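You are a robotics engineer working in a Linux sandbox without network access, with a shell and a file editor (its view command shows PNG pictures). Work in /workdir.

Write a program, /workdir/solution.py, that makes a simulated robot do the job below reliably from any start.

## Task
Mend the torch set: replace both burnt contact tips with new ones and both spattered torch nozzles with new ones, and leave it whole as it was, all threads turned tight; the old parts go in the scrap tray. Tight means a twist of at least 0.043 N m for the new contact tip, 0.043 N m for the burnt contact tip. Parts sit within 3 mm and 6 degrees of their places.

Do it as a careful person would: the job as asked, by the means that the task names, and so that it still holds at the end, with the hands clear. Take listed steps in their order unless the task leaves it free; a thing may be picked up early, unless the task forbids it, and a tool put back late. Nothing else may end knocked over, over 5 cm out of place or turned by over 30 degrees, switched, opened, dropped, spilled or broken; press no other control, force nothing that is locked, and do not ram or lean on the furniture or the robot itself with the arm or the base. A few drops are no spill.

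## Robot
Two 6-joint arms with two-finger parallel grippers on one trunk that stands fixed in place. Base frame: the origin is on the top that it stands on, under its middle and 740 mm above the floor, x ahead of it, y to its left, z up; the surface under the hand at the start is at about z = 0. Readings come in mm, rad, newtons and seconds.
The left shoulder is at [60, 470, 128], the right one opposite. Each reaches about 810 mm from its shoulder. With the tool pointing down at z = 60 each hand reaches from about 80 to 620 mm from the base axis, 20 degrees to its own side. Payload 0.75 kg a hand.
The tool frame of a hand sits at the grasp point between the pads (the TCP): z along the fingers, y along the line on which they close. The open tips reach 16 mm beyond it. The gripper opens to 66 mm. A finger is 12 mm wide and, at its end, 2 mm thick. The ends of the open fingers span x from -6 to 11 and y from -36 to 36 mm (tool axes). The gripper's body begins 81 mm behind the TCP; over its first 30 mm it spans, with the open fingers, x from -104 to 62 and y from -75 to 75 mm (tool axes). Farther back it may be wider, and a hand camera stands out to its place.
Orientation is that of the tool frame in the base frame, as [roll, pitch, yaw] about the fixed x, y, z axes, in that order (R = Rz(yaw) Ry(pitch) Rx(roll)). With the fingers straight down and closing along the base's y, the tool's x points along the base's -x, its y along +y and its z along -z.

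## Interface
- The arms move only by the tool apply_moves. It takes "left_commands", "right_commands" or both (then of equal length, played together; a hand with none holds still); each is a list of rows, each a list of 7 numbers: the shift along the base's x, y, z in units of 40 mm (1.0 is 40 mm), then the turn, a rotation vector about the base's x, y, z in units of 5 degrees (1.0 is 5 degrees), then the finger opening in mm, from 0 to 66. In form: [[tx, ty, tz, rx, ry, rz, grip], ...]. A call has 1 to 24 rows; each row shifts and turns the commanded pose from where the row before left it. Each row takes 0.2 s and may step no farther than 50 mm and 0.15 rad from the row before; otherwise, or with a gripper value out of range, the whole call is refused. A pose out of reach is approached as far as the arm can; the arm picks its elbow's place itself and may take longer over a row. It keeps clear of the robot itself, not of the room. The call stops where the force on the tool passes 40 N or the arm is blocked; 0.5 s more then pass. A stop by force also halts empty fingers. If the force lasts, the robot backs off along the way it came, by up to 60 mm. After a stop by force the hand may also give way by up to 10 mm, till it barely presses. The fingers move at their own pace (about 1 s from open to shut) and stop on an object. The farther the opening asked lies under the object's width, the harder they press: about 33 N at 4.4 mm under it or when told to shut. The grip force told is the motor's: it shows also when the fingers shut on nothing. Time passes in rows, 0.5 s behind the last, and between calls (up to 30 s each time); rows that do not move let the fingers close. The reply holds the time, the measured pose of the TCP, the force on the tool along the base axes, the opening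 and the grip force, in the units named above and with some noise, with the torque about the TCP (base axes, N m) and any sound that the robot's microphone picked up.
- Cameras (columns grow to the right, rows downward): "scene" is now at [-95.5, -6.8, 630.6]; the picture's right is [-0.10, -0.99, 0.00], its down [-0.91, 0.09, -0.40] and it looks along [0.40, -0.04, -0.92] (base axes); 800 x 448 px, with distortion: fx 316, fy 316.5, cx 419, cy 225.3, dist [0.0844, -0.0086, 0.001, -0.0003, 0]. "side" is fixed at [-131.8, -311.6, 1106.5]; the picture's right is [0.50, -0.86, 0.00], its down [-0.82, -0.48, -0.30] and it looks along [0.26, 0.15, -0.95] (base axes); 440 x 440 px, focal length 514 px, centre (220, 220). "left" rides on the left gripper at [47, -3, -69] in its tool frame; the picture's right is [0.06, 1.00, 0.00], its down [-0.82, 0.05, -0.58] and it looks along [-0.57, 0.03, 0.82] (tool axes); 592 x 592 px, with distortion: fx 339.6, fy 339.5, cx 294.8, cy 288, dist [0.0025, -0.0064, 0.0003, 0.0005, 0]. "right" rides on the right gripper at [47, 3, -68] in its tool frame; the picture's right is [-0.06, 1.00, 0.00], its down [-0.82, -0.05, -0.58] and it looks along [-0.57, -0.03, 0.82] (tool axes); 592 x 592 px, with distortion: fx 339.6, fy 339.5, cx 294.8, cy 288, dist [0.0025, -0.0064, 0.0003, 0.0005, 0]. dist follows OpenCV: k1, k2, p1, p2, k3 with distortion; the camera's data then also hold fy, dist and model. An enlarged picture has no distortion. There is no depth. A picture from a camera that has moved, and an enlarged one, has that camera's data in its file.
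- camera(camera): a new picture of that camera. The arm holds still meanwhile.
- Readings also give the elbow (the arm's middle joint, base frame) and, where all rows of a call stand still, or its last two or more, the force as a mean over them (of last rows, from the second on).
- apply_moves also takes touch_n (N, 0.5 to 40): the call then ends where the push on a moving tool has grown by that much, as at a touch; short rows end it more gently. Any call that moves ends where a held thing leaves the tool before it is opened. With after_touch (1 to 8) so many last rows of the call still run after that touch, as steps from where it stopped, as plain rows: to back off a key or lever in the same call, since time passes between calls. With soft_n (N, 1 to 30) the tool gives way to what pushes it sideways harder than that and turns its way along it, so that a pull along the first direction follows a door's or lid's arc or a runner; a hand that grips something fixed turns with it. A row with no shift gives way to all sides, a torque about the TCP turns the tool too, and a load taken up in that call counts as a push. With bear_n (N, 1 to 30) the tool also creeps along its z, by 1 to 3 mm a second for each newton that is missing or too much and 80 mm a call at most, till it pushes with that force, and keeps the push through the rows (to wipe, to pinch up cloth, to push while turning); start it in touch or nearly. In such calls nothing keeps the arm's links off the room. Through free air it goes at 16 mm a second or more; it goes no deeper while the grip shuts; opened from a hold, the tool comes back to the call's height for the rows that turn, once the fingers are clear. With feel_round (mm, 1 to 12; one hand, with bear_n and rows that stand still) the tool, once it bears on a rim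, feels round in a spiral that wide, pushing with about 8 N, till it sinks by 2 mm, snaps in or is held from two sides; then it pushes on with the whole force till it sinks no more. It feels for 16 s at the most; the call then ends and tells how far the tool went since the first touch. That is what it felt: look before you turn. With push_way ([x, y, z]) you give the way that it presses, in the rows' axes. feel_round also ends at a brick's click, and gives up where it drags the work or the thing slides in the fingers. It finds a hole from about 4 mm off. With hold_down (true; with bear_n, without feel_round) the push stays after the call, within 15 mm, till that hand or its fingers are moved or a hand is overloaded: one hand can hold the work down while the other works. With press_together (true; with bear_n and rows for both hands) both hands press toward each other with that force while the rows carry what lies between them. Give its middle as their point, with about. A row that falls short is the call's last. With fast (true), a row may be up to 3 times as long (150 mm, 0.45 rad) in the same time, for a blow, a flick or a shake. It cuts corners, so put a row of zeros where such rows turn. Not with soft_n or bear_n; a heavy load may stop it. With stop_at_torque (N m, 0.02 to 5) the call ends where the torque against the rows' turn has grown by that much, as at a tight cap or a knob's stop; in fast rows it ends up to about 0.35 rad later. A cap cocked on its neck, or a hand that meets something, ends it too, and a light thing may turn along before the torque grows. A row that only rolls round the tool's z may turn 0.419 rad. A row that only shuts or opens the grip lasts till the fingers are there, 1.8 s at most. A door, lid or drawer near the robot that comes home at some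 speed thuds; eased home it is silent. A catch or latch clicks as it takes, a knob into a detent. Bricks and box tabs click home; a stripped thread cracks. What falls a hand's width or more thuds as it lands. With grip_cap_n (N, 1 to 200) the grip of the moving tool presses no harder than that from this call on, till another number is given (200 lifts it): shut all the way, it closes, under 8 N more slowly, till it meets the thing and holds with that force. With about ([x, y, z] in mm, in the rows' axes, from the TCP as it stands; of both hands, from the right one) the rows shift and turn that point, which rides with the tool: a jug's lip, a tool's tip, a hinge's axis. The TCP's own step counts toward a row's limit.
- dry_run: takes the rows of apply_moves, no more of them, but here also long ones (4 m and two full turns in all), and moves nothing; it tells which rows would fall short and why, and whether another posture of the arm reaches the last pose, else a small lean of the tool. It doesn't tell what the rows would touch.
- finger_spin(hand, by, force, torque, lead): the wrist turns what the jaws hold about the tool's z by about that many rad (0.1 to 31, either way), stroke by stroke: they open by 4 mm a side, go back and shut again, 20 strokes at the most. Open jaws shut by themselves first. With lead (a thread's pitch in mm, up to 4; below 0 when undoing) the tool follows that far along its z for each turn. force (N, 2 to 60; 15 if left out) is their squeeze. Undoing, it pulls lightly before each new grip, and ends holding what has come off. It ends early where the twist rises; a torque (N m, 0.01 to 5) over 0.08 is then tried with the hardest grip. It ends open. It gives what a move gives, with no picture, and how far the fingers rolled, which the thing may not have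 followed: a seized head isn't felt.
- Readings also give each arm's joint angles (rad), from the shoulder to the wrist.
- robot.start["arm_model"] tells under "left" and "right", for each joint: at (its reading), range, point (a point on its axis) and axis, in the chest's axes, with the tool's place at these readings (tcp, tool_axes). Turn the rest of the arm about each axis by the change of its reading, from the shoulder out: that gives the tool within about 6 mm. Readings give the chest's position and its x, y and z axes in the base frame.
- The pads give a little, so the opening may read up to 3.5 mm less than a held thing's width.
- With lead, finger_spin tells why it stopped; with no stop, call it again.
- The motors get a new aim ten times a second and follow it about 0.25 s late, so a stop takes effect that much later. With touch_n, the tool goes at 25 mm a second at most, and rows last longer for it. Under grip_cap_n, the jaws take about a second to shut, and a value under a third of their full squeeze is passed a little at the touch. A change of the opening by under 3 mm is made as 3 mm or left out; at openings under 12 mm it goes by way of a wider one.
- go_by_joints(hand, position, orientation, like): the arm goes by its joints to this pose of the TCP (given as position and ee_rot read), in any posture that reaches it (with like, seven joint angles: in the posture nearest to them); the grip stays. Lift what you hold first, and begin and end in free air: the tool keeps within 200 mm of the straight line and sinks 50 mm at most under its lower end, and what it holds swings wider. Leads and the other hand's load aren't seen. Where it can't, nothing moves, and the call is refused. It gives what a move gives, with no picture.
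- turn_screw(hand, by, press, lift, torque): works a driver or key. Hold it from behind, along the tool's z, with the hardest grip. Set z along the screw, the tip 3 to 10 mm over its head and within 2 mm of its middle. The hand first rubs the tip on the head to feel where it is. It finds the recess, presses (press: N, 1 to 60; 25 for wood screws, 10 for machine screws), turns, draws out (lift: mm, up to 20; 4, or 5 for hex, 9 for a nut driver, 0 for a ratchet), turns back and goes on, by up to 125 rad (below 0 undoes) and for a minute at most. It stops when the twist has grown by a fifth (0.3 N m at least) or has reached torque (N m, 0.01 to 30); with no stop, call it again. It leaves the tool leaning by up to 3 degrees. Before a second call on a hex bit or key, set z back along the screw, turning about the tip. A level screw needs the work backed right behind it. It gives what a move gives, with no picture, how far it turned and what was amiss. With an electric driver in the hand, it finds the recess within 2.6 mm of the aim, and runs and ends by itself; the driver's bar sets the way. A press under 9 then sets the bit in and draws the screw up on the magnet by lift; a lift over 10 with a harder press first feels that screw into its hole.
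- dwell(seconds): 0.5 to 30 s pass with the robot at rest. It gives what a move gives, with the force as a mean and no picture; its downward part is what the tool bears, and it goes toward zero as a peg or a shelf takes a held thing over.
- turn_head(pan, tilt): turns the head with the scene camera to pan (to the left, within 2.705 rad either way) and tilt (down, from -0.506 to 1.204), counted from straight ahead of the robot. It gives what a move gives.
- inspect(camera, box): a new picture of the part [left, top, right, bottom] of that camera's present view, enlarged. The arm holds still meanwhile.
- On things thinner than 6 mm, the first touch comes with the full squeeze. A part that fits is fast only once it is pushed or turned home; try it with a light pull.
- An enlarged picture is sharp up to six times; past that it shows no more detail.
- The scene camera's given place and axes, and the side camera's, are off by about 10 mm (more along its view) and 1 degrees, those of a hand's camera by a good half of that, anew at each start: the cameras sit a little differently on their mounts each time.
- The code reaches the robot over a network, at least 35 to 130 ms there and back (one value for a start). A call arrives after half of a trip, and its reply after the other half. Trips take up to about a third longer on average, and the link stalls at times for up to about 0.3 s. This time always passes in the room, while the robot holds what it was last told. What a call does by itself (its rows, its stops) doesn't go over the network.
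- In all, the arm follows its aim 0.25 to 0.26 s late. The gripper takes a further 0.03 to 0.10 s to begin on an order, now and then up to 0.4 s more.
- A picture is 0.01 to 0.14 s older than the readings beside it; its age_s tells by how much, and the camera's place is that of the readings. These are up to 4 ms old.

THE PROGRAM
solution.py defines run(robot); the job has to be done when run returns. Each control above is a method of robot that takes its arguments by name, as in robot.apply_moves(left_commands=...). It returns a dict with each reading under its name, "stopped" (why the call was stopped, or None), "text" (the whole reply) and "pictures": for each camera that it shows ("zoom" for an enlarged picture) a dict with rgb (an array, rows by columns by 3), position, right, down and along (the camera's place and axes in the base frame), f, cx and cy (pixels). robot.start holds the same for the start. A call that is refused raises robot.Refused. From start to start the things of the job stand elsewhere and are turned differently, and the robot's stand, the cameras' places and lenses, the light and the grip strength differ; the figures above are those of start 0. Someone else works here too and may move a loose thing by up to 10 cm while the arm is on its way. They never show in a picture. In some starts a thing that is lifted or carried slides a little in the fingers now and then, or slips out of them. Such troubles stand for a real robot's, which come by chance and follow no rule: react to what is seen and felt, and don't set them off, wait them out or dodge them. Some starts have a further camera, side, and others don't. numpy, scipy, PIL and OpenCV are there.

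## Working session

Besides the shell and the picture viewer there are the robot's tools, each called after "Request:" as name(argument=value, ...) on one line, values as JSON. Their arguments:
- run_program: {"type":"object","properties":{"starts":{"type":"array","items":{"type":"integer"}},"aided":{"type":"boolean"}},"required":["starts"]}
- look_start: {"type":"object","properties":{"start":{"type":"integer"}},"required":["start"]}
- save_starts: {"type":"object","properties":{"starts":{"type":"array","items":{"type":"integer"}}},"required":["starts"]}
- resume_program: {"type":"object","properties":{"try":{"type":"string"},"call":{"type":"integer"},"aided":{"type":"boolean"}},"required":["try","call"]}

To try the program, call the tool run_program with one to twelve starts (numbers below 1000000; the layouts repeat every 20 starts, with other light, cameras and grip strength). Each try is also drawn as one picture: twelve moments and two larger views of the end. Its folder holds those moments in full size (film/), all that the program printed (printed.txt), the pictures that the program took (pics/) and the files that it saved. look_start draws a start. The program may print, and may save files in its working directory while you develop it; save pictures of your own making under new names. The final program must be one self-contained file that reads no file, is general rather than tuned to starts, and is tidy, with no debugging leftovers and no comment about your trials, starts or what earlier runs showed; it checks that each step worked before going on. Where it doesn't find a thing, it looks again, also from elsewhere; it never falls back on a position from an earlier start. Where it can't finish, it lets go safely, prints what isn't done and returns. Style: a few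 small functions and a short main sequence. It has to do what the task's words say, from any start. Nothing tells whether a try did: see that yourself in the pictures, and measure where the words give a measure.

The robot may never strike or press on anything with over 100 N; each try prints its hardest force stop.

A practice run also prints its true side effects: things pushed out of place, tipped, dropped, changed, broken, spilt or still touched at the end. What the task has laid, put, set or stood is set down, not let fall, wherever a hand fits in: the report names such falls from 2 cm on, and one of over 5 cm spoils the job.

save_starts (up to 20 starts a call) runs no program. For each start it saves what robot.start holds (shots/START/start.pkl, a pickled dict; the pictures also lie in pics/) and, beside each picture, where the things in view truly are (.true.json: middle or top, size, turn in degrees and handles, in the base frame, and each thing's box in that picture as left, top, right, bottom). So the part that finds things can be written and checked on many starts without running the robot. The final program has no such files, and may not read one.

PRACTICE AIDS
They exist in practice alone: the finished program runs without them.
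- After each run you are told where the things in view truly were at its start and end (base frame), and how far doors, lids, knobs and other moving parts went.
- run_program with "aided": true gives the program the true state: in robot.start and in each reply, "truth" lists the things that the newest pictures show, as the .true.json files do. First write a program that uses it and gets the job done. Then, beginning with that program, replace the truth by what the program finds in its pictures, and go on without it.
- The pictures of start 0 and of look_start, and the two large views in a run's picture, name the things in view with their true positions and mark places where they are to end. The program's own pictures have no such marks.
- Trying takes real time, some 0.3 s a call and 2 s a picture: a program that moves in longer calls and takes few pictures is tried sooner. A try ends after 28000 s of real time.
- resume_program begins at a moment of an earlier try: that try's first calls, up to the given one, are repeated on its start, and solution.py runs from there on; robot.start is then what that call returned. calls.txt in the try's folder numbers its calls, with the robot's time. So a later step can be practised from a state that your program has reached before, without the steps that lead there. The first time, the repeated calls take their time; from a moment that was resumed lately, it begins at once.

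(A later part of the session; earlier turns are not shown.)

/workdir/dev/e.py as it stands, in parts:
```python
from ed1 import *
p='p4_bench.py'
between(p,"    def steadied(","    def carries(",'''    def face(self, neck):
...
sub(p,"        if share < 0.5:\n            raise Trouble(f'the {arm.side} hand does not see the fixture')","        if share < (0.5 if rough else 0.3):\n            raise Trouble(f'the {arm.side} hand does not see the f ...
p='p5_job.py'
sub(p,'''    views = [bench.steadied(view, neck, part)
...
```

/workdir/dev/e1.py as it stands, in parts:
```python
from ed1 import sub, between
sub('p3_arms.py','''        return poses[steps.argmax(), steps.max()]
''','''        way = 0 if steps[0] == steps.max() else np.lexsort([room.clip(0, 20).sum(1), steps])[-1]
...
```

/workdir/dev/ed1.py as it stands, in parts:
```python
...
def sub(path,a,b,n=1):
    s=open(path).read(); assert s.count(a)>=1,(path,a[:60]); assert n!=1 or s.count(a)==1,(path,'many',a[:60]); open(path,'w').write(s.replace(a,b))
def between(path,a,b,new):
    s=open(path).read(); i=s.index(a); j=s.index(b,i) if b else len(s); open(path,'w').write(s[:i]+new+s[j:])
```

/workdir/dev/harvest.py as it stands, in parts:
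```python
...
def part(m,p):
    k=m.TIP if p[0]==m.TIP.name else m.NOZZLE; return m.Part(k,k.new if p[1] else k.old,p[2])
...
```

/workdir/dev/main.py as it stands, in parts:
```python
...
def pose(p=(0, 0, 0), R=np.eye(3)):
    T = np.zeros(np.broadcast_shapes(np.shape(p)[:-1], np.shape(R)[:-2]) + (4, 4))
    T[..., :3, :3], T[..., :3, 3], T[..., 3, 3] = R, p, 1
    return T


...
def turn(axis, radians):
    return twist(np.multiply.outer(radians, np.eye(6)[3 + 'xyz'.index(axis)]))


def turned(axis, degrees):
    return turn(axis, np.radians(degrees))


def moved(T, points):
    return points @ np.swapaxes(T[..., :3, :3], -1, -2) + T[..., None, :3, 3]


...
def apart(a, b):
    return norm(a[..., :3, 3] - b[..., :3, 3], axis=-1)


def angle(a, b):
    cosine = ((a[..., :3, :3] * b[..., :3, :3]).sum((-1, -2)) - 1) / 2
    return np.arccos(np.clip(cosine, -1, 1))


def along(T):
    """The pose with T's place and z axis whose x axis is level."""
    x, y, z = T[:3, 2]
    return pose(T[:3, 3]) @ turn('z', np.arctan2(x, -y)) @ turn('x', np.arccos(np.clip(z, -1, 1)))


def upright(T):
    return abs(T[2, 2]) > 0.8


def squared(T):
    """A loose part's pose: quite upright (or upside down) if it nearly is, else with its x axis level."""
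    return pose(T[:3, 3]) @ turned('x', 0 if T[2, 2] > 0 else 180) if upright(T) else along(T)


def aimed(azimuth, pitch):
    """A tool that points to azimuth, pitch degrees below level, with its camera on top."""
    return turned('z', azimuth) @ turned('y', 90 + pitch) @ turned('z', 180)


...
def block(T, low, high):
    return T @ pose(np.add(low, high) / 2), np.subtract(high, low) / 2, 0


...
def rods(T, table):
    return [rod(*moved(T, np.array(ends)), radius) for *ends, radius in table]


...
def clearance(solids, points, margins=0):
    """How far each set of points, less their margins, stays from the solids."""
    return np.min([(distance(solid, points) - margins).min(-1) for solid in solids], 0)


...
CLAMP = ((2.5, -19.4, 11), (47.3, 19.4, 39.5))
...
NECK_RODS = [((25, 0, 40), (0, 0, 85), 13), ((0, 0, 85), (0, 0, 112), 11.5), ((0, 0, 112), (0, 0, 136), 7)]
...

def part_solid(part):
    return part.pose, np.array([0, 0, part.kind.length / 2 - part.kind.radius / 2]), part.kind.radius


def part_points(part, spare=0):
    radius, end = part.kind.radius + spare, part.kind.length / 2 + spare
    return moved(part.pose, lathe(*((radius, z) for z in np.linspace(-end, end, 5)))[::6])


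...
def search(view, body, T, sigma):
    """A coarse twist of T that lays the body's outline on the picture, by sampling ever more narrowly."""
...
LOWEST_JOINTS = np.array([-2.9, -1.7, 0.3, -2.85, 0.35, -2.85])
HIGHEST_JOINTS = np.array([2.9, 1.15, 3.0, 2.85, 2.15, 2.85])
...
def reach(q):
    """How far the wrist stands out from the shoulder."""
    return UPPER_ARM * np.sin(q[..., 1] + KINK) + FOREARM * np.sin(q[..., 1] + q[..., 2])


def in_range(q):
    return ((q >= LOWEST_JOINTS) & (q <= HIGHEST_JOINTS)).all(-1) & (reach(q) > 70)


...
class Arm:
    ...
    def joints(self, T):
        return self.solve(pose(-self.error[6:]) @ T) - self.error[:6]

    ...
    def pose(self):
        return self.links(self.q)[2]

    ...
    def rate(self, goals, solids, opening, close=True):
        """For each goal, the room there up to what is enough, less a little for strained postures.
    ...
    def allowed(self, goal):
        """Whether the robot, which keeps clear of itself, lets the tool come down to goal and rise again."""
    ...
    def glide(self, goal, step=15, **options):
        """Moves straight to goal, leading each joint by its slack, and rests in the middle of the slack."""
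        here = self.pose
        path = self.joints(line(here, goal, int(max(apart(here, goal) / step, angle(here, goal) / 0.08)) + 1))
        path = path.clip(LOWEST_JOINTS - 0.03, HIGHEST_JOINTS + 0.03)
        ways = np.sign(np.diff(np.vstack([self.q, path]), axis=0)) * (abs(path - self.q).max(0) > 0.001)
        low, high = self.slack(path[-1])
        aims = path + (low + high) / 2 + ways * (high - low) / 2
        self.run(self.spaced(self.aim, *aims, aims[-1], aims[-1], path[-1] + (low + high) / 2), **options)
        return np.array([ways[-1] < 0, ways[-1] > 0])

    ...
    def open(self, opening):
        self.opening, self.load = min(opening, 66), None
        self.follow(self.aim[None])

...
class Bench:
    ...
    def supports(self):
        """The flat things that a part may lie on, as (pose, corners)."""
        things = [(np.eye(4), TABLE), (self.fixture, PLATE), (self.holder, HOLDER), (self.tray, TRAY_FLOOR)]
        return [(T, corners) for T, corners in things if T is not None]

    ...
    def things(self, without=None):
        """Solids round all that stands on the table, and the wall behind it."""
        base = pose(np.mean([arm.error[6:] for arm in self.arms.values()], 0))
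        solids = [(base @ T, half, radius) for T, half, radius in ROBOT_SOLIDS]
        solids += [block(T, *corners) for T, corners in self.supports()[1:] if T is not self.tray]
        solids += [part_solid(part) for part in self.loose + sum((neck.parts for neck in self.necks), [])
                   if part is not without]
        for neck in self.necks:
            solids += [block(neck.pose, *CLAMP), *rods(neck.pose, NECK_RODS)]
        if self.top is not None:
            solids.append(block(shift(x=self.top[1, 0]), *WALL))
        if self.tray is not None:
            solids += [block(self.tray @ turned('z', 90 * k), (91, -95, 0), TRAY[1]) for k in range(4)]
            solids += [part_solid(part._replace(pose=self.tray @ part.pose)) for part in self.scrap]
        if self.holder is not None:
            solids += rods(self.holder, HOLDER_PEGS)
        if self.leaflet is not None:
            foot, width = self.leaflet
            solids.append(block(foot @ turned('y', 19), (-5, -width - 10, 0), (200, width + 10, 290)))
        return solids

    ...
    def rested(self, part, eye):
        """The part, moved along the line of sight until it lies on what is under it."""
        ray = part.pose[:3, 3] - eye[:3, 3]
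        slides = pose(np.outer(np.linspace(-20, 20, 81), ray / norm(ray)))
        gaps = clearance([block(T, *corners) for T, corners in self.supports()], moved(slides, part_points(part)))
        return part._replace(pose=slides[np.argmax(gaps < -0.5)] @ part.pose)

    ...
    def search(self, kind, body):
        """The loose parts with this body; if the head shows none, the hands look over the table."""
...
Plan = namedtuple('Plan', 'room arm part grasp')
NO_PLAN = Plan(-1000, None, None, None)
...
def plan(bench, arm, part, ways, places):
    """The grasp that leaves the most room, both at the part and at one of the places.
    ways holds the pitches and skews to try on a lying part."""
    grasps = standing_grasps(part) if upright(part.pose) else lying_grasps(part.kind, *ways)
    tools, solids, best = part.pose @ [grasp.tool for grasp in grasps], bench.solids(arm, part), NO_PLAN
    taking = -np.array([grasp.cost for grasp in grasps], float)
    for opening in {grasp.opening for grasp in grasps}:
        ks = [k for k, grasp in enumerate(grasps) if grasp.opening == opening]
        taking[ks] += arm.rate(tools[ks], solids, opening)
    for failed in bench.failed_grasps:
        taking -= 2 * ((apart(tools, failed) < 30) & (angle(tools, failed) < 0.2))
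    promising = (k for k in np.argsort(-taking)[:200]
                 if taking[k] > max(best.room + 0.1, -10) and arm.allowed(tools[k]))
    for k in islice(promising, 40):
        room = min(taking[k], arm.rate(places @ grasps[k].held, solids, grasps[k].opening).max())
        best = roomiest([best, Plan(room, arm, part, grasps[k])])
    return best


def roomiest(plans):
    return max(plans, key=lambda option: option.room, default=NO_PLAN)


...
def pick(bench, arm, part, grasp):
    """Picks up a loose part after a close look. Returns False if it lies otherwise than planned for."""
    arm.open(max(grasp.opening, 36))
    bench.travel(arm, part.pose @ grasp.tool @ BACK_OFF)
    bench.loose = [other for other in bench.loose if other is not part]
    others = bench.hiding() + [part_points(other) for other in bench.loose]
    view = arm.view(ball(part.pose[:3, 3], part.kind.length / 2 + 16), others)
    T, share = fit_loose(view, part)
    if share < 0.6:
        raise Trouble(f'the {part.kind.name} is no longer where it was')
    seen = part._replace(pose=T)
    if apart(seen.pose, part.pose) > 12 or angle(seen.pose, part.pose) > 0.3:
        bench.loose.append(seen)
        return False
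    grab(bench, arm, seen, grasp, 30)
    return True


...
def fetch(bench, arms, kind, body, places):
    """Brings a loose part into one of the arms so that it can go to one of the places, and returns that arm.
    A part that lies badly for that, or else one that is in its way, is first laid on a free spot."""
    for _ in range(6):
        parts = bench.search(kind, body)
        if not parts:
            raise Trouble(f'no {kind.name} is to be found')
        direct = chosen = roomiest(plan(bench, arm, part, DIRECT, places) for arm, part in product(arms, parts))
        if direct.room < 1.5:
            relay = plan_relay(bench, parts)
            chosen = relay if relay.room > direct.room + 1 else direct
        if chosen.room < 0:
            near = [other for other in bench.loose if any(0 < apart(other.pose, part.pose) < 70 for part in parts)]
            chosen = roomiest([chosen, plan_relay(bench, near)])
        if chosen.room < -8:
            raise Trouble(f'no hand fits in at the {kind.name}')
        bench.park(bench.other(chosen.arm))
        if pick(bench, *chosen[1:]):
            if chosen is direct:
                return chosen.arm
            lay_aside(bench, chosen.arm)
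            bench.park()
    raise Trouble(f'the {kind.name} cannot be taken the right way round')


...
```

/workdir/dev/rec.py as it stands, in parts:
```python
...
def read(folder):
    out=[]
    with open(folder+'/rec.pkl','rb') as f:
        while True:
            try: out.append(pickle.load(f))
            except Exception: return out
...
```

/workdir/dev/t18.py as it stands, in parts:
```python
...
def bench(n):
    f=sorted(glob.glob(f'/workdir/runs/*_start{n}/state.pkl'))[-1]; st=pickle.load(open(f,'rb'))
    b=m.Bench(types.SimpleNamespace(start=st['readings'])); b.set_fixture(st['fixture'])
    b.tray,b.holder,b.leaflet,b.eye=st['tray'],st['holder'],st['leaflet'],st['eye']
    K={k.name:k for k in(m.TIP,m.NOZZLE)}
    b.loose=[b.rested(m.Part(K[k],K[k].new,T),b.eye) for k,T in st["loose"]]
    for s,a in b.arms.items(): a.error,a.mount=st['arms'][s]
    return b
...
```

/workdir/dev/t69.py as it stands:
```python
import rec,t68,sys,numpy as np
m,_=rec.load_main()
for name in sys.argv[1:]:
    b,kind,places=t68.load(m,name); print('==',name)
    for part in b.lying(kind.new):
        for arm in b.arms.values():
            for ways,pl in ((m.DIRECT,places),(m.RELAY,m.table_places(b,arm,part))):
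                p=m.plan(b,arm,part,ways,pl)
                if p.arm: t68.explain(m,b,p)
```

```bash
cd /workdir/dev; cat > t74.py <<'EOF'
import glob,re,sys,numpy as np
out=[]
for f in sorted(sum([glob.glob(f'/workdir/runs/{r}_start*/log.txt') for r in sys.argv[1:]],[])):
    L=open(f).read().split('\n')
    for i,l in enumerate(L):
        if '> pick' in l:
            fits=[]
            for x in L[i+1:i+10]:
                mm=re.search(r'fit ([\d.]+) \[(.*?)\] at \[(.*?)\]',x)
                if mm: fits.append((float(mm.group(1)),[float(v) for v in mm.group(2).split()],mm.group(3)))
                if len(fits)==2: break
            if len(fits)==2:
                s,v,at=fits[0]
                out.append((np.linalg.norm(v[3:]),s,fits[1][0],v,at,f.split('/')[3],l.split()[0]))
out.sort(reverse=True)
print(len(out))
for o in out[:16]: print(round(o[0],1),*o[1:])
V=np.array([o[3] for o in out]); print('rms',np.sqrt((V**2).mean(0)).round(1),'max',abs(V).max(0))
EOF
python3 t74.py 030 035 036 038
```

```text
149
11.5 1.0 0.59 [-2.4, -2.8, -2.6, 10.0, -5.6, 0.0]  201.  -198.5   18.5 035_start312 518
7.9 0.94 0.72 [0.0, -1.9, -0.5, 6.7, 4.1, -0.0]  244.9 -316.8    3.7 038_start4031 252
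7.4 0.79 0.68 [-0.3, 1.2, -0.8, 4.8, -5.6, 0.0]  200.  -194.3   22.4 038_start4032 507
5.7 0.98 0.79 [-0.5, -0.9, 0.0, 5.4, 1.9, 0.0]  188.1 -250.8    4.4 036_start316 422
5.4 0.95 0.73 [0.1, -0.2, 1.2, -5.4, -0.5, 0.0]  167.4 -197.6    5.  038_start77019 337
5.2 0.94 0.71 [0.5, -1.5, 1.5, 5.1, -0.8, 0.0]  243.3 -214.3    3.7 038_start4038 256
4.7 0.99 0.77 [-1.0, -0.4, -0.9, -4.4, -1.7, 0.0]   40.  -201.8    5.6 038_start77017 244
4.6 0.95 0.78 [1.5, -0.5, 1.8, -4.5, 1.1, 0.0] 161.4  51.9   5.  038_start4035 367
4.5 0.94 0.74 [1.0, -1.2, 1.3, 4.4, -0.7, 0.0]  247.1 -232.6    3.7 035_start318 245
4.4 1.0 0.71 [-0.8, -0.9, -0.4, -4.3, -0.8, -0.0] 165.6 -81.1  22.6 036_start4025 496
4.3 0.89 0.72 [0.3, -2.2, -1.5, -4.0, 1.6, -0.0]  266.7 -421.9    2.6 036_start4020 338
4.2 0.96 0.76 [3.3, -2.1, -1.5, 4.0, -1.4, -0.0]  299.6 -263.6    2.9 036_start4028 358
4.2 0.9 0.74 [-1.0, -3.4, 2.9, -3.2, 2.7, 0.0]  210.2 -350.9    1.6 038_start77019 249
4.1 0.99 0.8 [1.6, -1.4, -0.4, 4.1, 0.4, -0.0]   85.2 -115.8    3.4 036_start4023 257
3.9 0.96 0.71 [-0.1, -0.2, 0.9, -3.9, -0.5, -0.0]  164.1 -206.7    4.9 038_start4039 342
3.8 0.89 0.74 [-0.0, -2.1, 0.1, -3.8, -0.5, -0.0]  257.3 -172.6    2.8 038_start4032 343
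rms [1.1 1.5 1.5 2.4 1.1 0. ] max [ 3.8  6.   6.1 10.   5.6  0. ]
```

```bash
cd /workdir/dev; mkdir -p bak_v2; cp p?_*.py main.py bak_v2/; python3 - <<'EOF'
from ed1 import sub, between
between('p1_shapes.py','def squared(T):','def aimed(','''def squared(T):
    """A loose part's pose with its x axis level: quite upright, upside down or flat if it nearly is."""
    if upright(T):
        return pose(T[:3, 3]) @ turned('x', 0 if T[2, 2] > 0 else 180)
    return along(T) @ turn('x', np.arcsin(T[2, 2]) if abs(T[2, 2]) < 0.12 else 0)


''')
sub('p1_shapes.py','''def part_solid(part):
    return part.pose, np.array([0, 0, part.kind.length / 2 - part.kind.radius / 2]), part.kind.radius
''','''def part_solid(part, spare=0):
    return part.pose, np.array([0, 0, part.kind.length / 2 - part.kind.radius / 2]), part.kind.radius + spare
''')
sub('p3_arms.py','''def in_range(q):
    return ((q >= LOWEST_JOINTS) & (q <= HIGHEST_JOINTS)).all(-1) & (reach(q) > 70)
''','''def in_range(q, spare=0):
    return ((q >= LOWEST_JOINTS - spare) & (q <= HIGHEST_JOINTS + spare)).all(-1) & (reach(q) > 70)
''')
sub('p3_arms.py','path.clip(LOWEST_JOINTS - 0.03, HIGHEST_JOINTS + 0.03)','path.clip(LOWEST_JOINTS - 0.1, HIGHEST_JOINTS + 0.03)')
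sub('p4_bench.py','''        solids += [part_solid(part) for part in self.loose + sum((neck.parts for neck in self.necks), [])
                   if part is not without]
        for neck in self.necks:
            solids += [block(neck.pose, *CLAMP), *rods(neck.pose, NECK_RODS)]
''','''        solids += [part_solid(part, 2) for part in self.loose if part is not without]
        for neck in self.necks:
            solids += [block(neck.pose, *CLAMP), *rods(neck.pose, NECK_RODS)]
            solids += [part_solid(part) for part in neck.parts if part is not without]
''')
sub('p4_bench.py','''        ray = part.pose[:3, 3] - eye[:3, 3]
        slides = pose(np.outer(np.linspace(-20, 20, 81), ray / norm(ray)))
        gaps = clearance([block(T, *corners) for T, corners in self.supports()], moved(slides, part_points(part)))
''','''        ray, points = part.pose[:3, 3] - eye[:3, 3], part_points(part)
        slides = pose(np.outer(np.linspace(-20, 20, 81), ray / norm(ray)))
        keel = points[points[:, 2] < points[:, 2].min() + 1]
        gaps = clearance([block(T, *corners) for T, corners in self.supports()], moved(slides, keel))
''')
sub('p5_job.py','''    """The grasp that leaves the most room, both at the part and at one of the places.
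    ways holds the pitches and skews to try on a lying part."""''','''    """The grasp that leaves the most room, both at the part and at one of the places; after troubles, less room
    is put up with. ways holds the pitches and skews to try on a lying part."""''')
sub('p5_job.py','''    promising = (k for k in np.argsort(-taking)[:200]
                 if taking[k] > max(best.room + 0.1, -10) and arm.allowed(tools[k]))
    for k in islice(promising, 40):
        room = min(taking[k], arm.rate(places @ grasps[k].held, solids, grasps[k].opening).max())
        best = roomiest([best, Plan(room, arm, part, grasps[k])])
    return best
''','''    least = -8 - 1.5 * bench.retries
    promising = (k for k in np.argsort(-taking)[:200]
                 if taking[k] > max(best.room + 0.1, least) and arm.allowed(tools[k]))
    for k in islice(promising, 40):
        room = min(taking[k], arm.rate(places @ grasps[k].held, solids, grasps[k].opening).max())
        best = roomiest([best, Plan(room, arm, part, grasps[k])])
    return best if best.room > least else NO_PLAN
''')
sub('p5_job.py','''        if chosen.room < -8:
''','''        if chosen is NO_PLAN:
''')
sub('p5_job.py','''    seen = part._replace(pose=T)
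    if apart(seen.pose, part.pose) > 12 or angle(seen.pose, part.pose) > 0.3:
''','''    seen = part._replace(pose=T)
    if apart(T, part.pose) > 12 or angle(T, part.pose) > 0.2 or not in_range(arm.joints(T @ grasp.tool), 0.04):
''')
EOF
sh build.sh; python3 t69.py 038_start77019_331; grep -n "max(plans" -B2 -A2 p5_job.py; cat t64.py | head -40
```

```text
== 038_start77019_331
room -3.1 right contact tip toolz [-0.   0.2 -1. ] x [-0.9  0.3  0.1] w 10 cost 1.0
     ([-2.0, 23.7, 53.6, 42.5], [153.0, -61.0, 6.0], [44.0, 129.0, 6.0], 0)
     ([2.5, 16.6, 25.1, 28.1], [148.0, -136.0, 99.0], [0.0, 0.0, 14.0], 11.5)
     ([4.7, 30.7, 60.7, 49.0], [0.0, 0.0, -50.0], [2000.0, 2000.0, 50.0], 0)
room 0.2 right contact tip toolz [-0.   0.5 -0.9] x [-0.1 -0.9 -0.5] w 32 cost 0.9
     ([1.9, 9.2, 30.4, 26.2], [123.0, -171.0, 23.0], [0.0, 0.0, 24.0], 14.5)
     ([2.4, 22.5, 50.2, 45.1], [153.0, -61.0, 6.0], [44.0, 129.0, 6.0], 0)
     ([3.5, 29.5, 59.5, 42.4], [0.0, 0.0, -50.0], [2000.0, 2000.0, 50.0], 0)
87-
88-def roomiest(plans):
89:    return max(plans, key=lambda option: option.room, default=NO_PLAN)
90-
91-
"""new part_at against the recorded one"""
import rec,sys,glob,numpy as np,multiprocessing as mp,os
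def one(folder):
    out=[]
    def entry(m,R):
        src=open('/workdir/dev/main.py').read(); i=src.index('    def part_at'); j=src.index('    def rested')
        ns=dict(m.__dict__); exec('class X:\n'+src[i:j],ns); old=m.Bench.part_at
        def both(b,view,spot,kind,body):
            a=old(b,view,spot,kind,body); n=ns['X'].part_at(b,view,spot,kind,body)
            same=len(a)==len(n) and (not a or (m.apart(a[0].pose,n[0].pose)<2 and a[0].pose[:3,2]@n[0].pose[:3,2]>.95))
            out.append((same,len(a),folder[-12:],R.n,kind.name,body is kind.new,spot[:3,3].round(),[(p.pose[:3,3].round(),p.pose[:3,2].round(1)) for p in a],[(p.pose[:3,3].round(),p.pose[:3,2].round(1)) for p in n]))
            return a
        m.Bench.part_at=both; m.run(R)
    t=f'/workdir/dev/tmp/{os.getpid()}'; os.makedirs(t,exist_ok=True)
    sys.stdout=open(os.devnull,'w')
    rec.go(None,entry,folder,10**6,t,folder+'/main_copy.py')
    return out
if __name__=='__main__':
    fs=[f for r in sys.argv[1:] for f in sorted(glob.glob(f'/workdir/runs/{r}_*'))]
    with mp.Pool(os.cpu_count()) as p: res=sum(p.map(one,fs,1),[])
    print(len(res),'calls,',sum(r[1]==0 for r in res),'empty')
    for r in res:
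        if not r[0]: print(*r[2:])
```

Request:
run_program(starts=[77019,4034,4039,159,5014,5019,5012,5008,5016,5017,5054,5059], aided=true)

```text
start 77019: the program ran to its end; ended at 1089 s after 637 calls; force stops 0; side effects: none; picture: runs/039_start77019/film.png
truly, at the start (base frame, mm): new contact tip middle [206.0, -350.0, 5.0], turned 17.0 degrees; new torch nozzle middle [142.0, -58.0, 23.0], turned -50.0 degrees; new contact tip middle [165.0, -197.0, 5.0], turned -91.0 degrees; new torch nozzle middle [122.0, -170.0, 23.0], turned -2.0 degrees; burnt contact tip middle [147.0, 15.0, 149.0], turned -90.0 degrees; burnt contact tip middle [147.0, -135.0, 149.0], turned -90.0 degrees; spattered torch nozzle middle [147.0, 15.0, 135.0], turned -90.0 degrees; spattered torch nozzle middle [147.0, -135.0, 135.0], turned -90.0 degrees; scrap tray top [106.0, 256.0, 4.0], turned -79.0 degrees; scrap tray middle [106.0, 256.0, 15.0], turned -79.0 degrees; tripod work light middle [99.0, 856.0, -40.0], turned 90.0 degrees
truly, at the end (base frame, mm): new contact tip middle [147.0, -135.0, 149.0], turned -12.0 degrees; new torch nozzle middle [147.0, -135.0, 135.0], turned -59.0 degrees; new contact tip middle [147.0, 15.0, 149.0], turned -77.0 degrees; new torch nozzle middle [147.0, 15.0, 135.0], turned -146.0 degrees; burnt contact tip middle [125.0, 212.0, 20.0], turned 42.0 degrees; burnt contact tip middle [71.0, 249.0, 20.0], turned 95.0 degrees; spattered torch nozzle middle [75.0, 205.0, 34.0], turned -118.0 degrees; spattered torch nozzle middle [158.0, 267.0, 34.0], turned 121.0 degrees; scrap tray top [106.0, 255.0, 4.0], turned -79.0 degrees; tripod work light middle [99.0, 856.0, -40.0], turned 90.0 degrees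; scrap tray middle [106.0, 255.0, 15.0], turned -79.0 degrees
renew: the contact tip is no longer where it was

start 4034: the program ran to its end; ended at 1110 s after 747 calls; force stops 0; side effects: none; picture: runs/039_start4034/film.png
truly, at the start (base frame, mm): new contact tip middle [79.0, 23.0, 5.0], turned -30.0 degrees; new torch nozzle middle [183.0, -78.0, 23.0], turned -31.0 degrees; new contact tip middle [18.0, -235.0, 5.0], turned -176.0 degrees; new torch nozzle middle [83.0, -317.0, 27.0], turned 129.0 degrees; burnt contact tip middle [147.0, 15.0, 149.0], turned -90.0 degrees; burnt contact tip middle [147.0, -135.0, 149.0], turned -90.0 degrees; spattered torch nozzle middle [147.0, 15.0, 135.0], turned -90.0 degrees; spattered torch nozzle middle [147.0, -135.0, 135.0], turned -90.0 degrees; scrap tray top [144.0, 269.0, 4.0], turned -70.0 degrees; scrap tray middle [144.0, 269.0, 15.0], turned -70.0 degrees; tripod work light middle [99.0, 856.0, -40.0], turned 90.0 degrees
truly, at the end (base frame, mm): new contact tip middle [147.0, 15.0, 149.0], turned 82.0 degrees; new torch nozzle middle [147.0, 15.0, 135.0], turned -30.0 degrees; new contact tip middle [147.0, -135.0, 149.0], turned -51.0 degrees; new torch nozzle middle [147.0, -135.0, 135.0], turned -28.0 degrees; burnt contact tip middle [163.0, 230.0, 20.0], turned 44.0 degrees; burnt contact tip middle [208.0, 242.0, 20.0], turned 101.0 degrees; spattered torch nozzle middle [123.0, 213.0, 34.0], turned 32.0 degrees; spattered torch nozzle middle [176.0, 327.0, 34.0], turned -119.0 degrees; scrap tray top [144.0, 269.0, 4.0], turned -70.0 degrees; scrap tray middle [144.0, 269.0, 15.0], turned -70.0 degrees; tripod work light middle [99.0, 856.0, -40.0],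 turned 90.0 degrees
renew: the left hand does not get to the contact tip

start 4039: the program ran to its end; ended at 1149 s after 637 calls; force stops 0; side effects: none; picture: runs/039_start4039/film.png
truly, at the start (base frame, mm): new contact tip middle [206.0, -350.0, 5.0], turned 17.0 degrees; new torch nozzle middle [142.0, -58.0, 23.0], turned -50.0 degrees; new contact tip middle [165.0, -197.0, 5.0], turned -91.0 degrees; new torch nozzle middle [122.0, -170.0, 23.0], turned -2.0 degrees; burnt contact tip middle [147.0, 15.0, 149.0], turned -90.0 degrees; burnt contact tip middle [147.0, -135.0, 149.0], turned -90.0 degrees; spattered torch nozzle middle [147.0, 15.0, 135.0], turned -90.0 degrees; spattered torch nozzle middle [147.0, -135.0, 135.0], turned -90.0 degrees; scrap tray top [106.0, 256.0, 4.0], turned -79.0 degrees; torch neck leaflet middle [373.0, 21.0, 133.0], turned -98.0 degrees; scrap tray middle [106.0, 256.0, 15.0], turned -79.0 degrees; tripod work light middle [99.0, 856.0, -40.0], turned 90.0 degrees
truly, at the end (base frame, mm): new contact tip middle [147.0, -135.0, 149.0], turned 180.0 degrees; new torch nozzle middle [147.0, -135.0, 135.0], turned -58.0 degrees; new contact tip middle [147.0, 15.0, 149.0], turned -63.0 degrees; new torch nozzle middle [148.0, 15.0, 135.0], turned -148.0 degrees; burnt contact tip middle [125.0, 211.0, 20.0], turned 42.0 degrees; burnt contact tip middle [68.0, 247.0, 20.0], turned 87.0 degrees; spattered torch nozzle middle [79.0, 204.0, 34.0], turned -118.0 degrees; spattered torch nozzle middle [159.0, 267.0, 34.0], turned 125.0 degrees; scrap tray top [106.0, 256.0, 4.0], turned -79.0 degrees; tripod work light middle [99.0, 856.0, -40.0], turned 90.0 degrees; scrap tray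 middle [106.0, 256.0, 15.0], turned -79.0 degrees

start 159: the program ran to its end; ended at 1090 s after 647 calls; force stops 0; side effects: none; picture: runs/039_start159/film.png
truly, at the start (base frame, mm): new contact tip middle [206.0, -350.0, 5.0], turned 17.0 degrees; new torch nozzle middle [142.0, -58.0, 23.0], turned -50.0 degrees; new contact tip middle [165.0, -197.0, 5.0], turned -91.0 degrees; new torch nozzle middle [122.0, -170.0, 23.0], turned -2.0 degrees; burnt contact tip middle [147.0, 15.0, 149.0], turned -90.0 degrees; burnt contact tip middle [147.0, -135.0, 149.0], turned -90.0 degrees; spattered torch nozzle middle [147.0, 15.0, 135.0], turned -90.0 degrees; spattered torch nozzle middle [147.0, -135.0, 135.0], turned -90.0 degrees; scrap tray top [106.0, 256.0, 4.0], turned -79.0 degrees; scrap tray middle [106.0, 256.0, 15.0], turned -79.0 degrees; tripod work light middle [99.0, 856.0, -40.0], turned 90.0 degrees
truly, at the end (base frame, mm): new contact tip middle [147.0, -135.0, 149.0], turned -174.0 degrees; new torch nozzle middle [147.0, -135.0, 135.0], turned -57.0 degrees; new contact tip middle [147.0, 15.0, 149.0], turned -34.0 degrees; new torch nozzle middle [147.0, 15.0, 135.0], turned -166.0 degrees; burnt contact tip middle [169.0, 221.0, 20.0], turned 29.0 degrees; burnt contact tip middle [68.0, 248.0, 20.0], turned 99.0 degrees; spattered torch nozzle middle [122.0, 211.0, 34.0], turned 31.0 degrees; spattered torch nozzle middle [157.0, 265.0, 34.0], turned 121.0 degrees; scrap tray top [106.0, 256.0, 4.0], turned -79.0 degrees; scrap tray middle [106.0, 256.0, 15.0], turned -79.0 degrees; tripod work light middle [99.0, 856.0, -40.0], turned 90.0 degrees

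start 5014: the program ran to its end; ended at 1099 s after 734 calls; force stops 0; side effects: none; picture: runs/039_start5014/film.png
truly, at the start (base frame, mm): new contact tip middle [79.0, 23.0, 5.0], turned -30.0 degrees; new torch nozzle middle [183.0, -78.0, 23.0], turned -31.0 degrees; new contact tip middle [18.0, -235.0, 5.0], turned -176.0 degrees; new torch nozzle middle [83.0, -317.0, 27.0], turned 129.0 degrees; burnt contact tip middle [147.0, 15.0, 149.0], turned -90.0 degrees; burnt contact tip middle [147.0, -135.0, 149.0], turned -90.0 degrees; spattered torch nozzle middle [147.0, 15.0, 135.0], turned -90.0 degrees; spattered torch nozzle middle [147.0, -135.0, 135.0], turned -90.0 degrees; scrap tray top [144.0, 269.0, 4.0], turned -70.0 degrees; scrap tray middle [144.0, 269.0, 15.0], turned -70.0 degrees; tripod work light middle [99.0, 856.0, -40.0], turned 90.0 degrees
truly, at the end (base frame, mm): new contact tip middle [147.0, 15.0, 149.0], turned 35.0 degrees; new torch nozzle middle [147.0, 15.0, 135.0], turned -31.0 degrees; new contact tip middle [147.0, -135.0, 149.0], turned -16.0 degrees; new torch nozzle middle [147.0, -135.0, 135.0], turned -32.0 degrees; burnt contact tip middle [211.0, 243.0, 20.0], turned 36.0 degrees; burnt contact tip middle [107.0, 253.0, 20.0], turned 130.0 degrees; spattered torch nozzle middle [124.0, 210.0, 34.0], turned 32.0 degrees; spattered torch nozzle middle [194.0, 284.0, 34.0], turned 121.0 degrees; scrap tray top [144.0, 269.0, 4.0], turned -70.0 degrees; tripod work light middle [99.0, 856.0, -40.0], turned 90.0 degrees; scrap tray middle [144.0, 269.0, 15.0], turned -70.0 degrees
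renew: the right hand does not get to the contact tip

start 5019: the program ran to its end; ended at 1063 s after 616 calls; force stops 0; side effects: none; picture: runs/039_start5019/film.png
truly, at the start (base frame, mm): new contact tip middle [206.0, -350.0, 5.0], turned 17.0 degrees; new torch nozzle middle [142.0, -58.0, 23.0], turned -50.0 degrees; new contact tip middle [165.0, -197.0, 5.0], turned -91.0 degrees; new torch nozzle middle [122.0, -170.0, 23.0], turned -2.0 degrees; burnt contact tip middle [147.0, 15.0, 149.0], turned -90.0 degrees; burnt contact tip middle [147.0, -135.0, 149.0], turned -90.0 degrees; spattered torch nozzle middle [147.0, 15.0, 135.0], turned -90.0 degrees; spattered torch nozzle middle [147.0, -135.0, 135.0], turned -90.0 degrees; scrap tray top [106.0, 256.0, 4.0], turned -79.0 degrees; scrap tray middle [106.0, 256.0, 15.0], turned -79.0 degrees; tripod work light middle [99.0, 856.0, -40.0], turned 90.0 degrees; torch neck leaflet middle [373.0, 22.0, 133.0], turned -98.0 degrees
truly, at the end (base frame, mm): new contact tip middle [147.0, -135.0, 149.0], turned -177.0 degrees; new torch nozzle middle [147.0, -135.0, 135.0], turned -57.0 degrees; new contact tip middle [147.0, 15.0, 149.0], turned -130.0 degrees; new torch nozzle middle [147.0, 15.0, 135.0], turned -147.0 degrees; burnt contact tip middle [166.0, 223.0, 20.0], turned -16.0 degrees; burnt contact tip middle [67.0, 247.0, 20.0], turned 97.0 degrees; spattered torch nozzle middle [81.0, 204.0, 34.0], turned -118.0 degrees; spattered torch nozzle middle [158.0, 268.0, 34.0], turned 122.0 degrees; scrap tray top [106.0, 256.0, 4.0], turned -79.0 degrees; tripod work light middle [99.0, 856.0, -40.0], turned 90.0 degrees; scrap tray middle [106.0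, 256.0, 15.0], turned -79.0 degrees

start 5012: the program ran to its end; ended at 984 s after 591 calls; force stops 0; side effects: none; picture: runs/039_start5012/film.png
truly, at the start (base frame, mm): new contact tip middle [100.0, -97.0, 5.0], turned -87.0 degrees; new torch nozzle middle [39.0, -224.0, 13.0], turned 15.0 degrees; new contact tip middle [247.0, -170.0, 5.0], turned -21.0 degrees; new torch nozzle middle [190.0, -192.0, 20.0], turned 124.0 degrees; burnt contact tip middle [197.0, -85.0, 149.0], turned -90.0 degrees; spattered torch nozzle middle [197.0, 65.0, 135.0], turned -90.0 degrees; spattered torch nozzle middle [197.0, -85.0, 135.0], turned -90.0 degrees; scrap tray top [134.0, 229.0, 4.0], turned -64.0 degrees; torch neck leaflet middle [423.0, -50.0, 133.0], turned -84.0 degrees; scrap tray middle [134.0, 229.0, 15.0], turned -64.0 degrees
truly, at the end (base frame, mm): new contact tip middle [197.0, 65.0, 149.0], turned -122.0 degrees; new torch nozzle middle [197.0, -85.0, 135.0], turned -160.0 degrees; new contact tip middle [197.0, -85.0, 149.0], turned -61.0 degrees; new torch nozzle middle [197.0, 65.0, 135.0], turned -166.0 degrees; burnt contact tip middle [119.0, 168.0, 20.0], turned 130.0 degrees; burnt contact tip middle [100.0, 211.0, 20.0], turned -22.0 degrees; spattered torch nozzle middle [179.0, 252.0, 34.0], turned -90.0 degrees; spattered torch nozzle middle [163.0, 188.0, 34.0], turned -152.0 degrees; scrap tray top [134.0, 228.0, 4.0], turned -64.0 degrees; scrap tray middle [134.0, 228.0, 15.0], turned -64.0 degrees; tripod work light middle [149.0, 906.0, -40.0], turned 90.0 degrees

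start 5008: the program ran to its end; ended at 1020 s after 610 calls; force stops 0; side effects: none; picture: runs/039_start5008/film.png
truly, at the start (base frame, mm): new contact tip middle [259.0, -353.0, 5.0], turned 22.0 degrees; new torch nozzle middle [75.0, -234.0, 13.0], turned 89.0 degrees; new contact tip middle [98.0, -179.0, 5.0], turned -86.0 degrees; new torch nozzle middle [253.0, -392.0, 13.0], turned 164.0 degrees; burnt contact tip middle [197.0, 15.0, 149.0], turned -90.0 degrees; burnt contact tip middle [197.0, -135.0, 149.0], turned -90.0 degrees; spattered torch nozzle middle [197.0, 15.0, 135.0], turned -90.0 degrees; spattered torch nozzle middle [197.0, -135.0, 135.0], turned -90.0 degrees; scrap tray top [176.0, 237.0, 4.0], turned -60.0 degrees; tripod work light middle [149.0, 856.0, -40.0], turned 90.0 degrees; scrap tray middle [176.0, 237.0, 15.0], turned -60.0 degrees; torch neck leaflet middle [469.0, -80.0, 133.0], turned -81.0 degrees
truly, at the end (base frame, mm): new contact tip middle [197.0, 15.0, 149.0], turned 14.0 degrees; new torch nozzle middle [197.0, -135.0, 135.0], turned -78.0 degrees; new contact tip middle [197.0, -135.0, 149.0], turned -165.0 degrees; new torch nozzle middle [197.0, 15.0, 135.0], turned 129.0 degrees; burnt contact tip middle [125.0, 255.0, 20.0], turned 12.0 degrees; burnt contact tip middle [184.0, 238.0, 20.0], turned 101.0 degrees; spattered torch nozzle middle [168.0, 176.0, 34.0], turned 1.0 degrees; spattered torch nozzle middle [225.0, 264.0, 34.0], turned -117.0 degrees; scrap tray top [176.0, 236.0, 4.0], turned -60.0 degrees; tripod work light middle [149.0, 856.0, -40.0], turned 90.0 degrees; scrap tray middle [176.0, 236.0, 15.0], turned -60.0 degrees

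start 5016: the program ran to its end; ended at 1031 s after 599 calls; force stops 0; side effects: none; picture: runs/039_start5016/film.png
truly, at the start (base frame, mm): new contact tip middle [216.0, -358.0, 5.0], turned -51.0 degrees; new torch nozzle middle [9.0, -96.0, 13.0], turned 101.0 degrees; new contact tip middle [48.0, -82.0, 5.0], turned 136.0 degrees; new torch nozzle middle [115.0, -136.0, 22.0], turned 114.0 degrees; burnt contact tip middle [147.0, 15.0, 149.0], turned -90.0 degrees; burnt contact tip middle [147.0, -135.0, 149.0], turned -90.0 degrees; spattered torch nozzle middle [147.0, 15.0, 135.0], turned -90.0 degrees; spattered torch nozzle middle [147.0, -135.0, 135.0], turned -90.0 degrees; scrap tray top [25.0, 247.0, 4.0], turned -85.0 degrees; torch neck leaflet middle [394.0, -161.0, 133.0], turned -75.0 degrees; tripod work light middle [99.0, 856.0, -40.0], turned 90.0 degrees
truly, at the end (base frame, mm): new contact tip middle [147.0, -135.0, 149.0], turned 165.0 degrees; new torch nozzle middle [147.0, -135.0, 135.0], turned -51.0 degrees; new contact tip middle [147.0, 15.0, 149.0], turned -8.0 degrees; new torch nozzle middle [147.0, 15.0, 135.0], turned -43.0 degrees; burnt contact tip middle [31.0, 206.0, 20.0], turned 12.0 degrees; burnt contact tip middle [26.0, 252.0, 20.0], turned 132.0 degrees; spattered torch nozzle middle [-15.0, 202.0, 34.0], turned -118.0 degrees; spattered torch nozzle middle [72.0, 254.0, 34.0], turned -29.0 degrees; scrap tray top [25.0, 247.0, 4.0], turned -85.0 degrees; tripod work light middle [99.0, 856.0, -40.0], turned 90.0 degrees; torch neck leaflet middle [394.0, -161.0, 133.0], turned -75.0 degrees

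start 5017: the program ran to its end; ended at 984 s after 577 calls; force stops 0; side effects: none; picture: runs/039_start5017/film.png
truly, at the start (base frame, mm): new contact tip middle [66.0, -136.0, 5.0], turned 166.0 degrees; new torch nozzle middle [161.0, -86.0, 23.0], turned -73.0 degrees; new contact tip middle [36.0, -212.0, 5.0], turned 82.0 degrees; new torch nozzle middle [87.0, -70.0, 17.0], turned -123.0 degrees; burnt contact tip middle [147.0, 15.0, 149.0], turned -90.0 degrees; burnt contact tip middle [147.0, -135.0, 149.0], turned -90.0 degrees; spattered torch nozzle middle [147.0, 15.0, 135.0], turned -90.0 degrees; spattered torch nozzle middle [147.0, -135.0, 135.0], turned -90.0 degrees; scrap tray top [139.0, 227.0, 4.0], turned -128.0 degrees; tripod work light middle [99.0, 856.0, -40.0], turned 90.0 degrees; scrap tray middle [139.0, 227.0, 15.0], turned -128.0 degrees
truly, at the end (base frame, mm): new contact tip middle [147.0, 15.0, 149.0], turned -112.0 degrees; new torch nozzle middle [147.0, 15.0, 135.0], turned 72.0 degrees; new contact tip middle [147.0, -135.0, 149.0], turned -40.0 degrees; new torch nozzle middle [147.0, -135.0, 135.0], turned -42.0 degrees; burnt contact tip middle [118.0, 195.0, 20.0], turned 159.0 degrees; burnt contact tip middle [141.0, 230.0, 20.0], turned 129.0 degrees; spattered torch nozzle middle [155.0, 168.0, 34.0], turned -89.0 degrees; spattered torch nozzle middle [210.0, 239.0, 34.0], turned -26.0 degrees; scrap tray top [139.0, 227.0, 4.0], turned -128.0 degrees; tripod work light middle [99.0, 856.0, -40.0], turned 90.0 degrees; scrap tray middle [139.0, 227.0, 15.0], turned -128.0 degrees

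start 5054: the program ran to its end; ended at 1090 s after 666 calls; force stops 0; side effects: none; picture: runs/039_start5054/film.png
truly, at the start (base frame, mm): new contact tip middle [79.0, 23.0, 5.0], turned -30.0 degrees; new torch nozzle middle [183.0, -78.0, 23.0], turned -31.0 degrees; new contact tip middle [18.0, -235.0, 5.0], turned -176.0 degrees; new torch nozzle middle [83.0, -317.0, 27.0], turned 129.0 degrees; burnt contact tip middle [147.0, 15.0, 149.0], turned -90.0 degrees; burnt contact tip middle [147.0, -135.0, 149.0], turned -90.0 degrees; spattered torch nozzle middle [147.0, 15.0, 135.0], turned -90.0 degrees; spattered torch nozzle middle [147.0, -135.0, 135.0], turned -90.0 degrees; scrap tray top [144.0, 269.0, 4.0], turned -70.0 degrees; scrap tray middle [144.0, 269.0, 15.0], turned -70.0 degrees; tripod work light middle [99.0, 856.0, -40.0], turned 90.0 degrees
truly, at the end (base frame, mm): new contact tip middle [147.0, 15.0, 149.0], turned -57.0 degrees; new torch nozzle middle [147.0, 15.0, 135.0], turned -32.0 degrees; new contact tip middle [147.0, -135.0, 149.0], turned -74.0 degrees; new torch nozzle middle [147.0, -135.0, 135.0], turned -28.0 degrees; burnt contact tip middle [151.0, 272.0, 20.0], turned 155.0 degrees; burnt contact tip middle [206.0, 246.0, 20.0], turned 173.0 degrees; spattered torch nozzle middle [124.0, 215.0, 34.0], turned 32.0 degrees; spattered torch nozzle middle [192.0, 283.0, 34.0], turned 123.0 degrees; scrap tray top [144.0, 269.0, 4.0], turned -70.0 degrees; scrap tray middle [144.0, 269.0, 15.0], turned -70.0 degrees; tripod work light middle [99.0, 856.0, -40.0], turned 90.0 degrees
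renew: the contact tip is no longer where it was

start 5059: the program ran to its end; ended at 1123 s after 667 calls; force stops 0; side effects: none; picture: runs/039_start5059/film.png
truly, at the start (base frame, mm): new contact tip middle [206.0, -350.0, 5.0], turned 17.0 degrees; new torch nozzle middle [142.0, -58.0, 23.0], turned -50.0 degrees; new contact tip middle [165.0, -197.0, 5.0], turned -91.0 degrees; new torch nozzle middle [122.0, -170.0, 23.0], turned -2.0 degrees; burnt contact tip middle [147.0, 15.0, 149.0], turned -90.0 degrees; burnt contact tip middle [147.0, -135.0, 149.0], turned -90.0 degrees; spattered torch nozzle middle [147.0, 15.0, 135.0], turned -90.0 degrees; spattered torch nozzle middle [147.0, -135.0, 135.0], turned -90.0 degrees; scrap tray top [106.0, 256.0, 4.0], turned -79.0 degrees; scrap tray middle [106.0, 256.0, 15.0], turned -79.0 degrees; tripod work light middle [99.0, 856.0, -40.0], turned 90.0 degrees
truly, at the end (base frame, mm): new contact tip middle [147.0, -135.0, 149.0], turned 158.0 degrees; new torch nozzle middle [147.0, -135.0, 135.0], turned -58.0 degrees; new contact tip middle [147.0, 15.0, 149.0], turned -141.0 degrees; new torch nozzle middle [147.0, 15.0, 135.0], turned 174.0 degrees; burnt contact tip middle [115.0, 259.0, 20.0], turned 128.0 degrees; burnt contact tip middle [166.0, 224.0, 20.0], turned -80.0 degrees; spattered torch nozzle middle [75.0, 203.0, 34.0], turned -119.0 degrees; spattered torch nozzle middle [158.0, 270.0, 34.0], turned 122.0 degrees; scrap tray top [106.0, 256.0, 4.0], turned -79.0 degrees; scrap tray middle [106.0, 256.0, 15.0], turned -79.0 degrees; tripod work light middle [99.0, 856.0, -40.0], turned 90.0 degrees
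```

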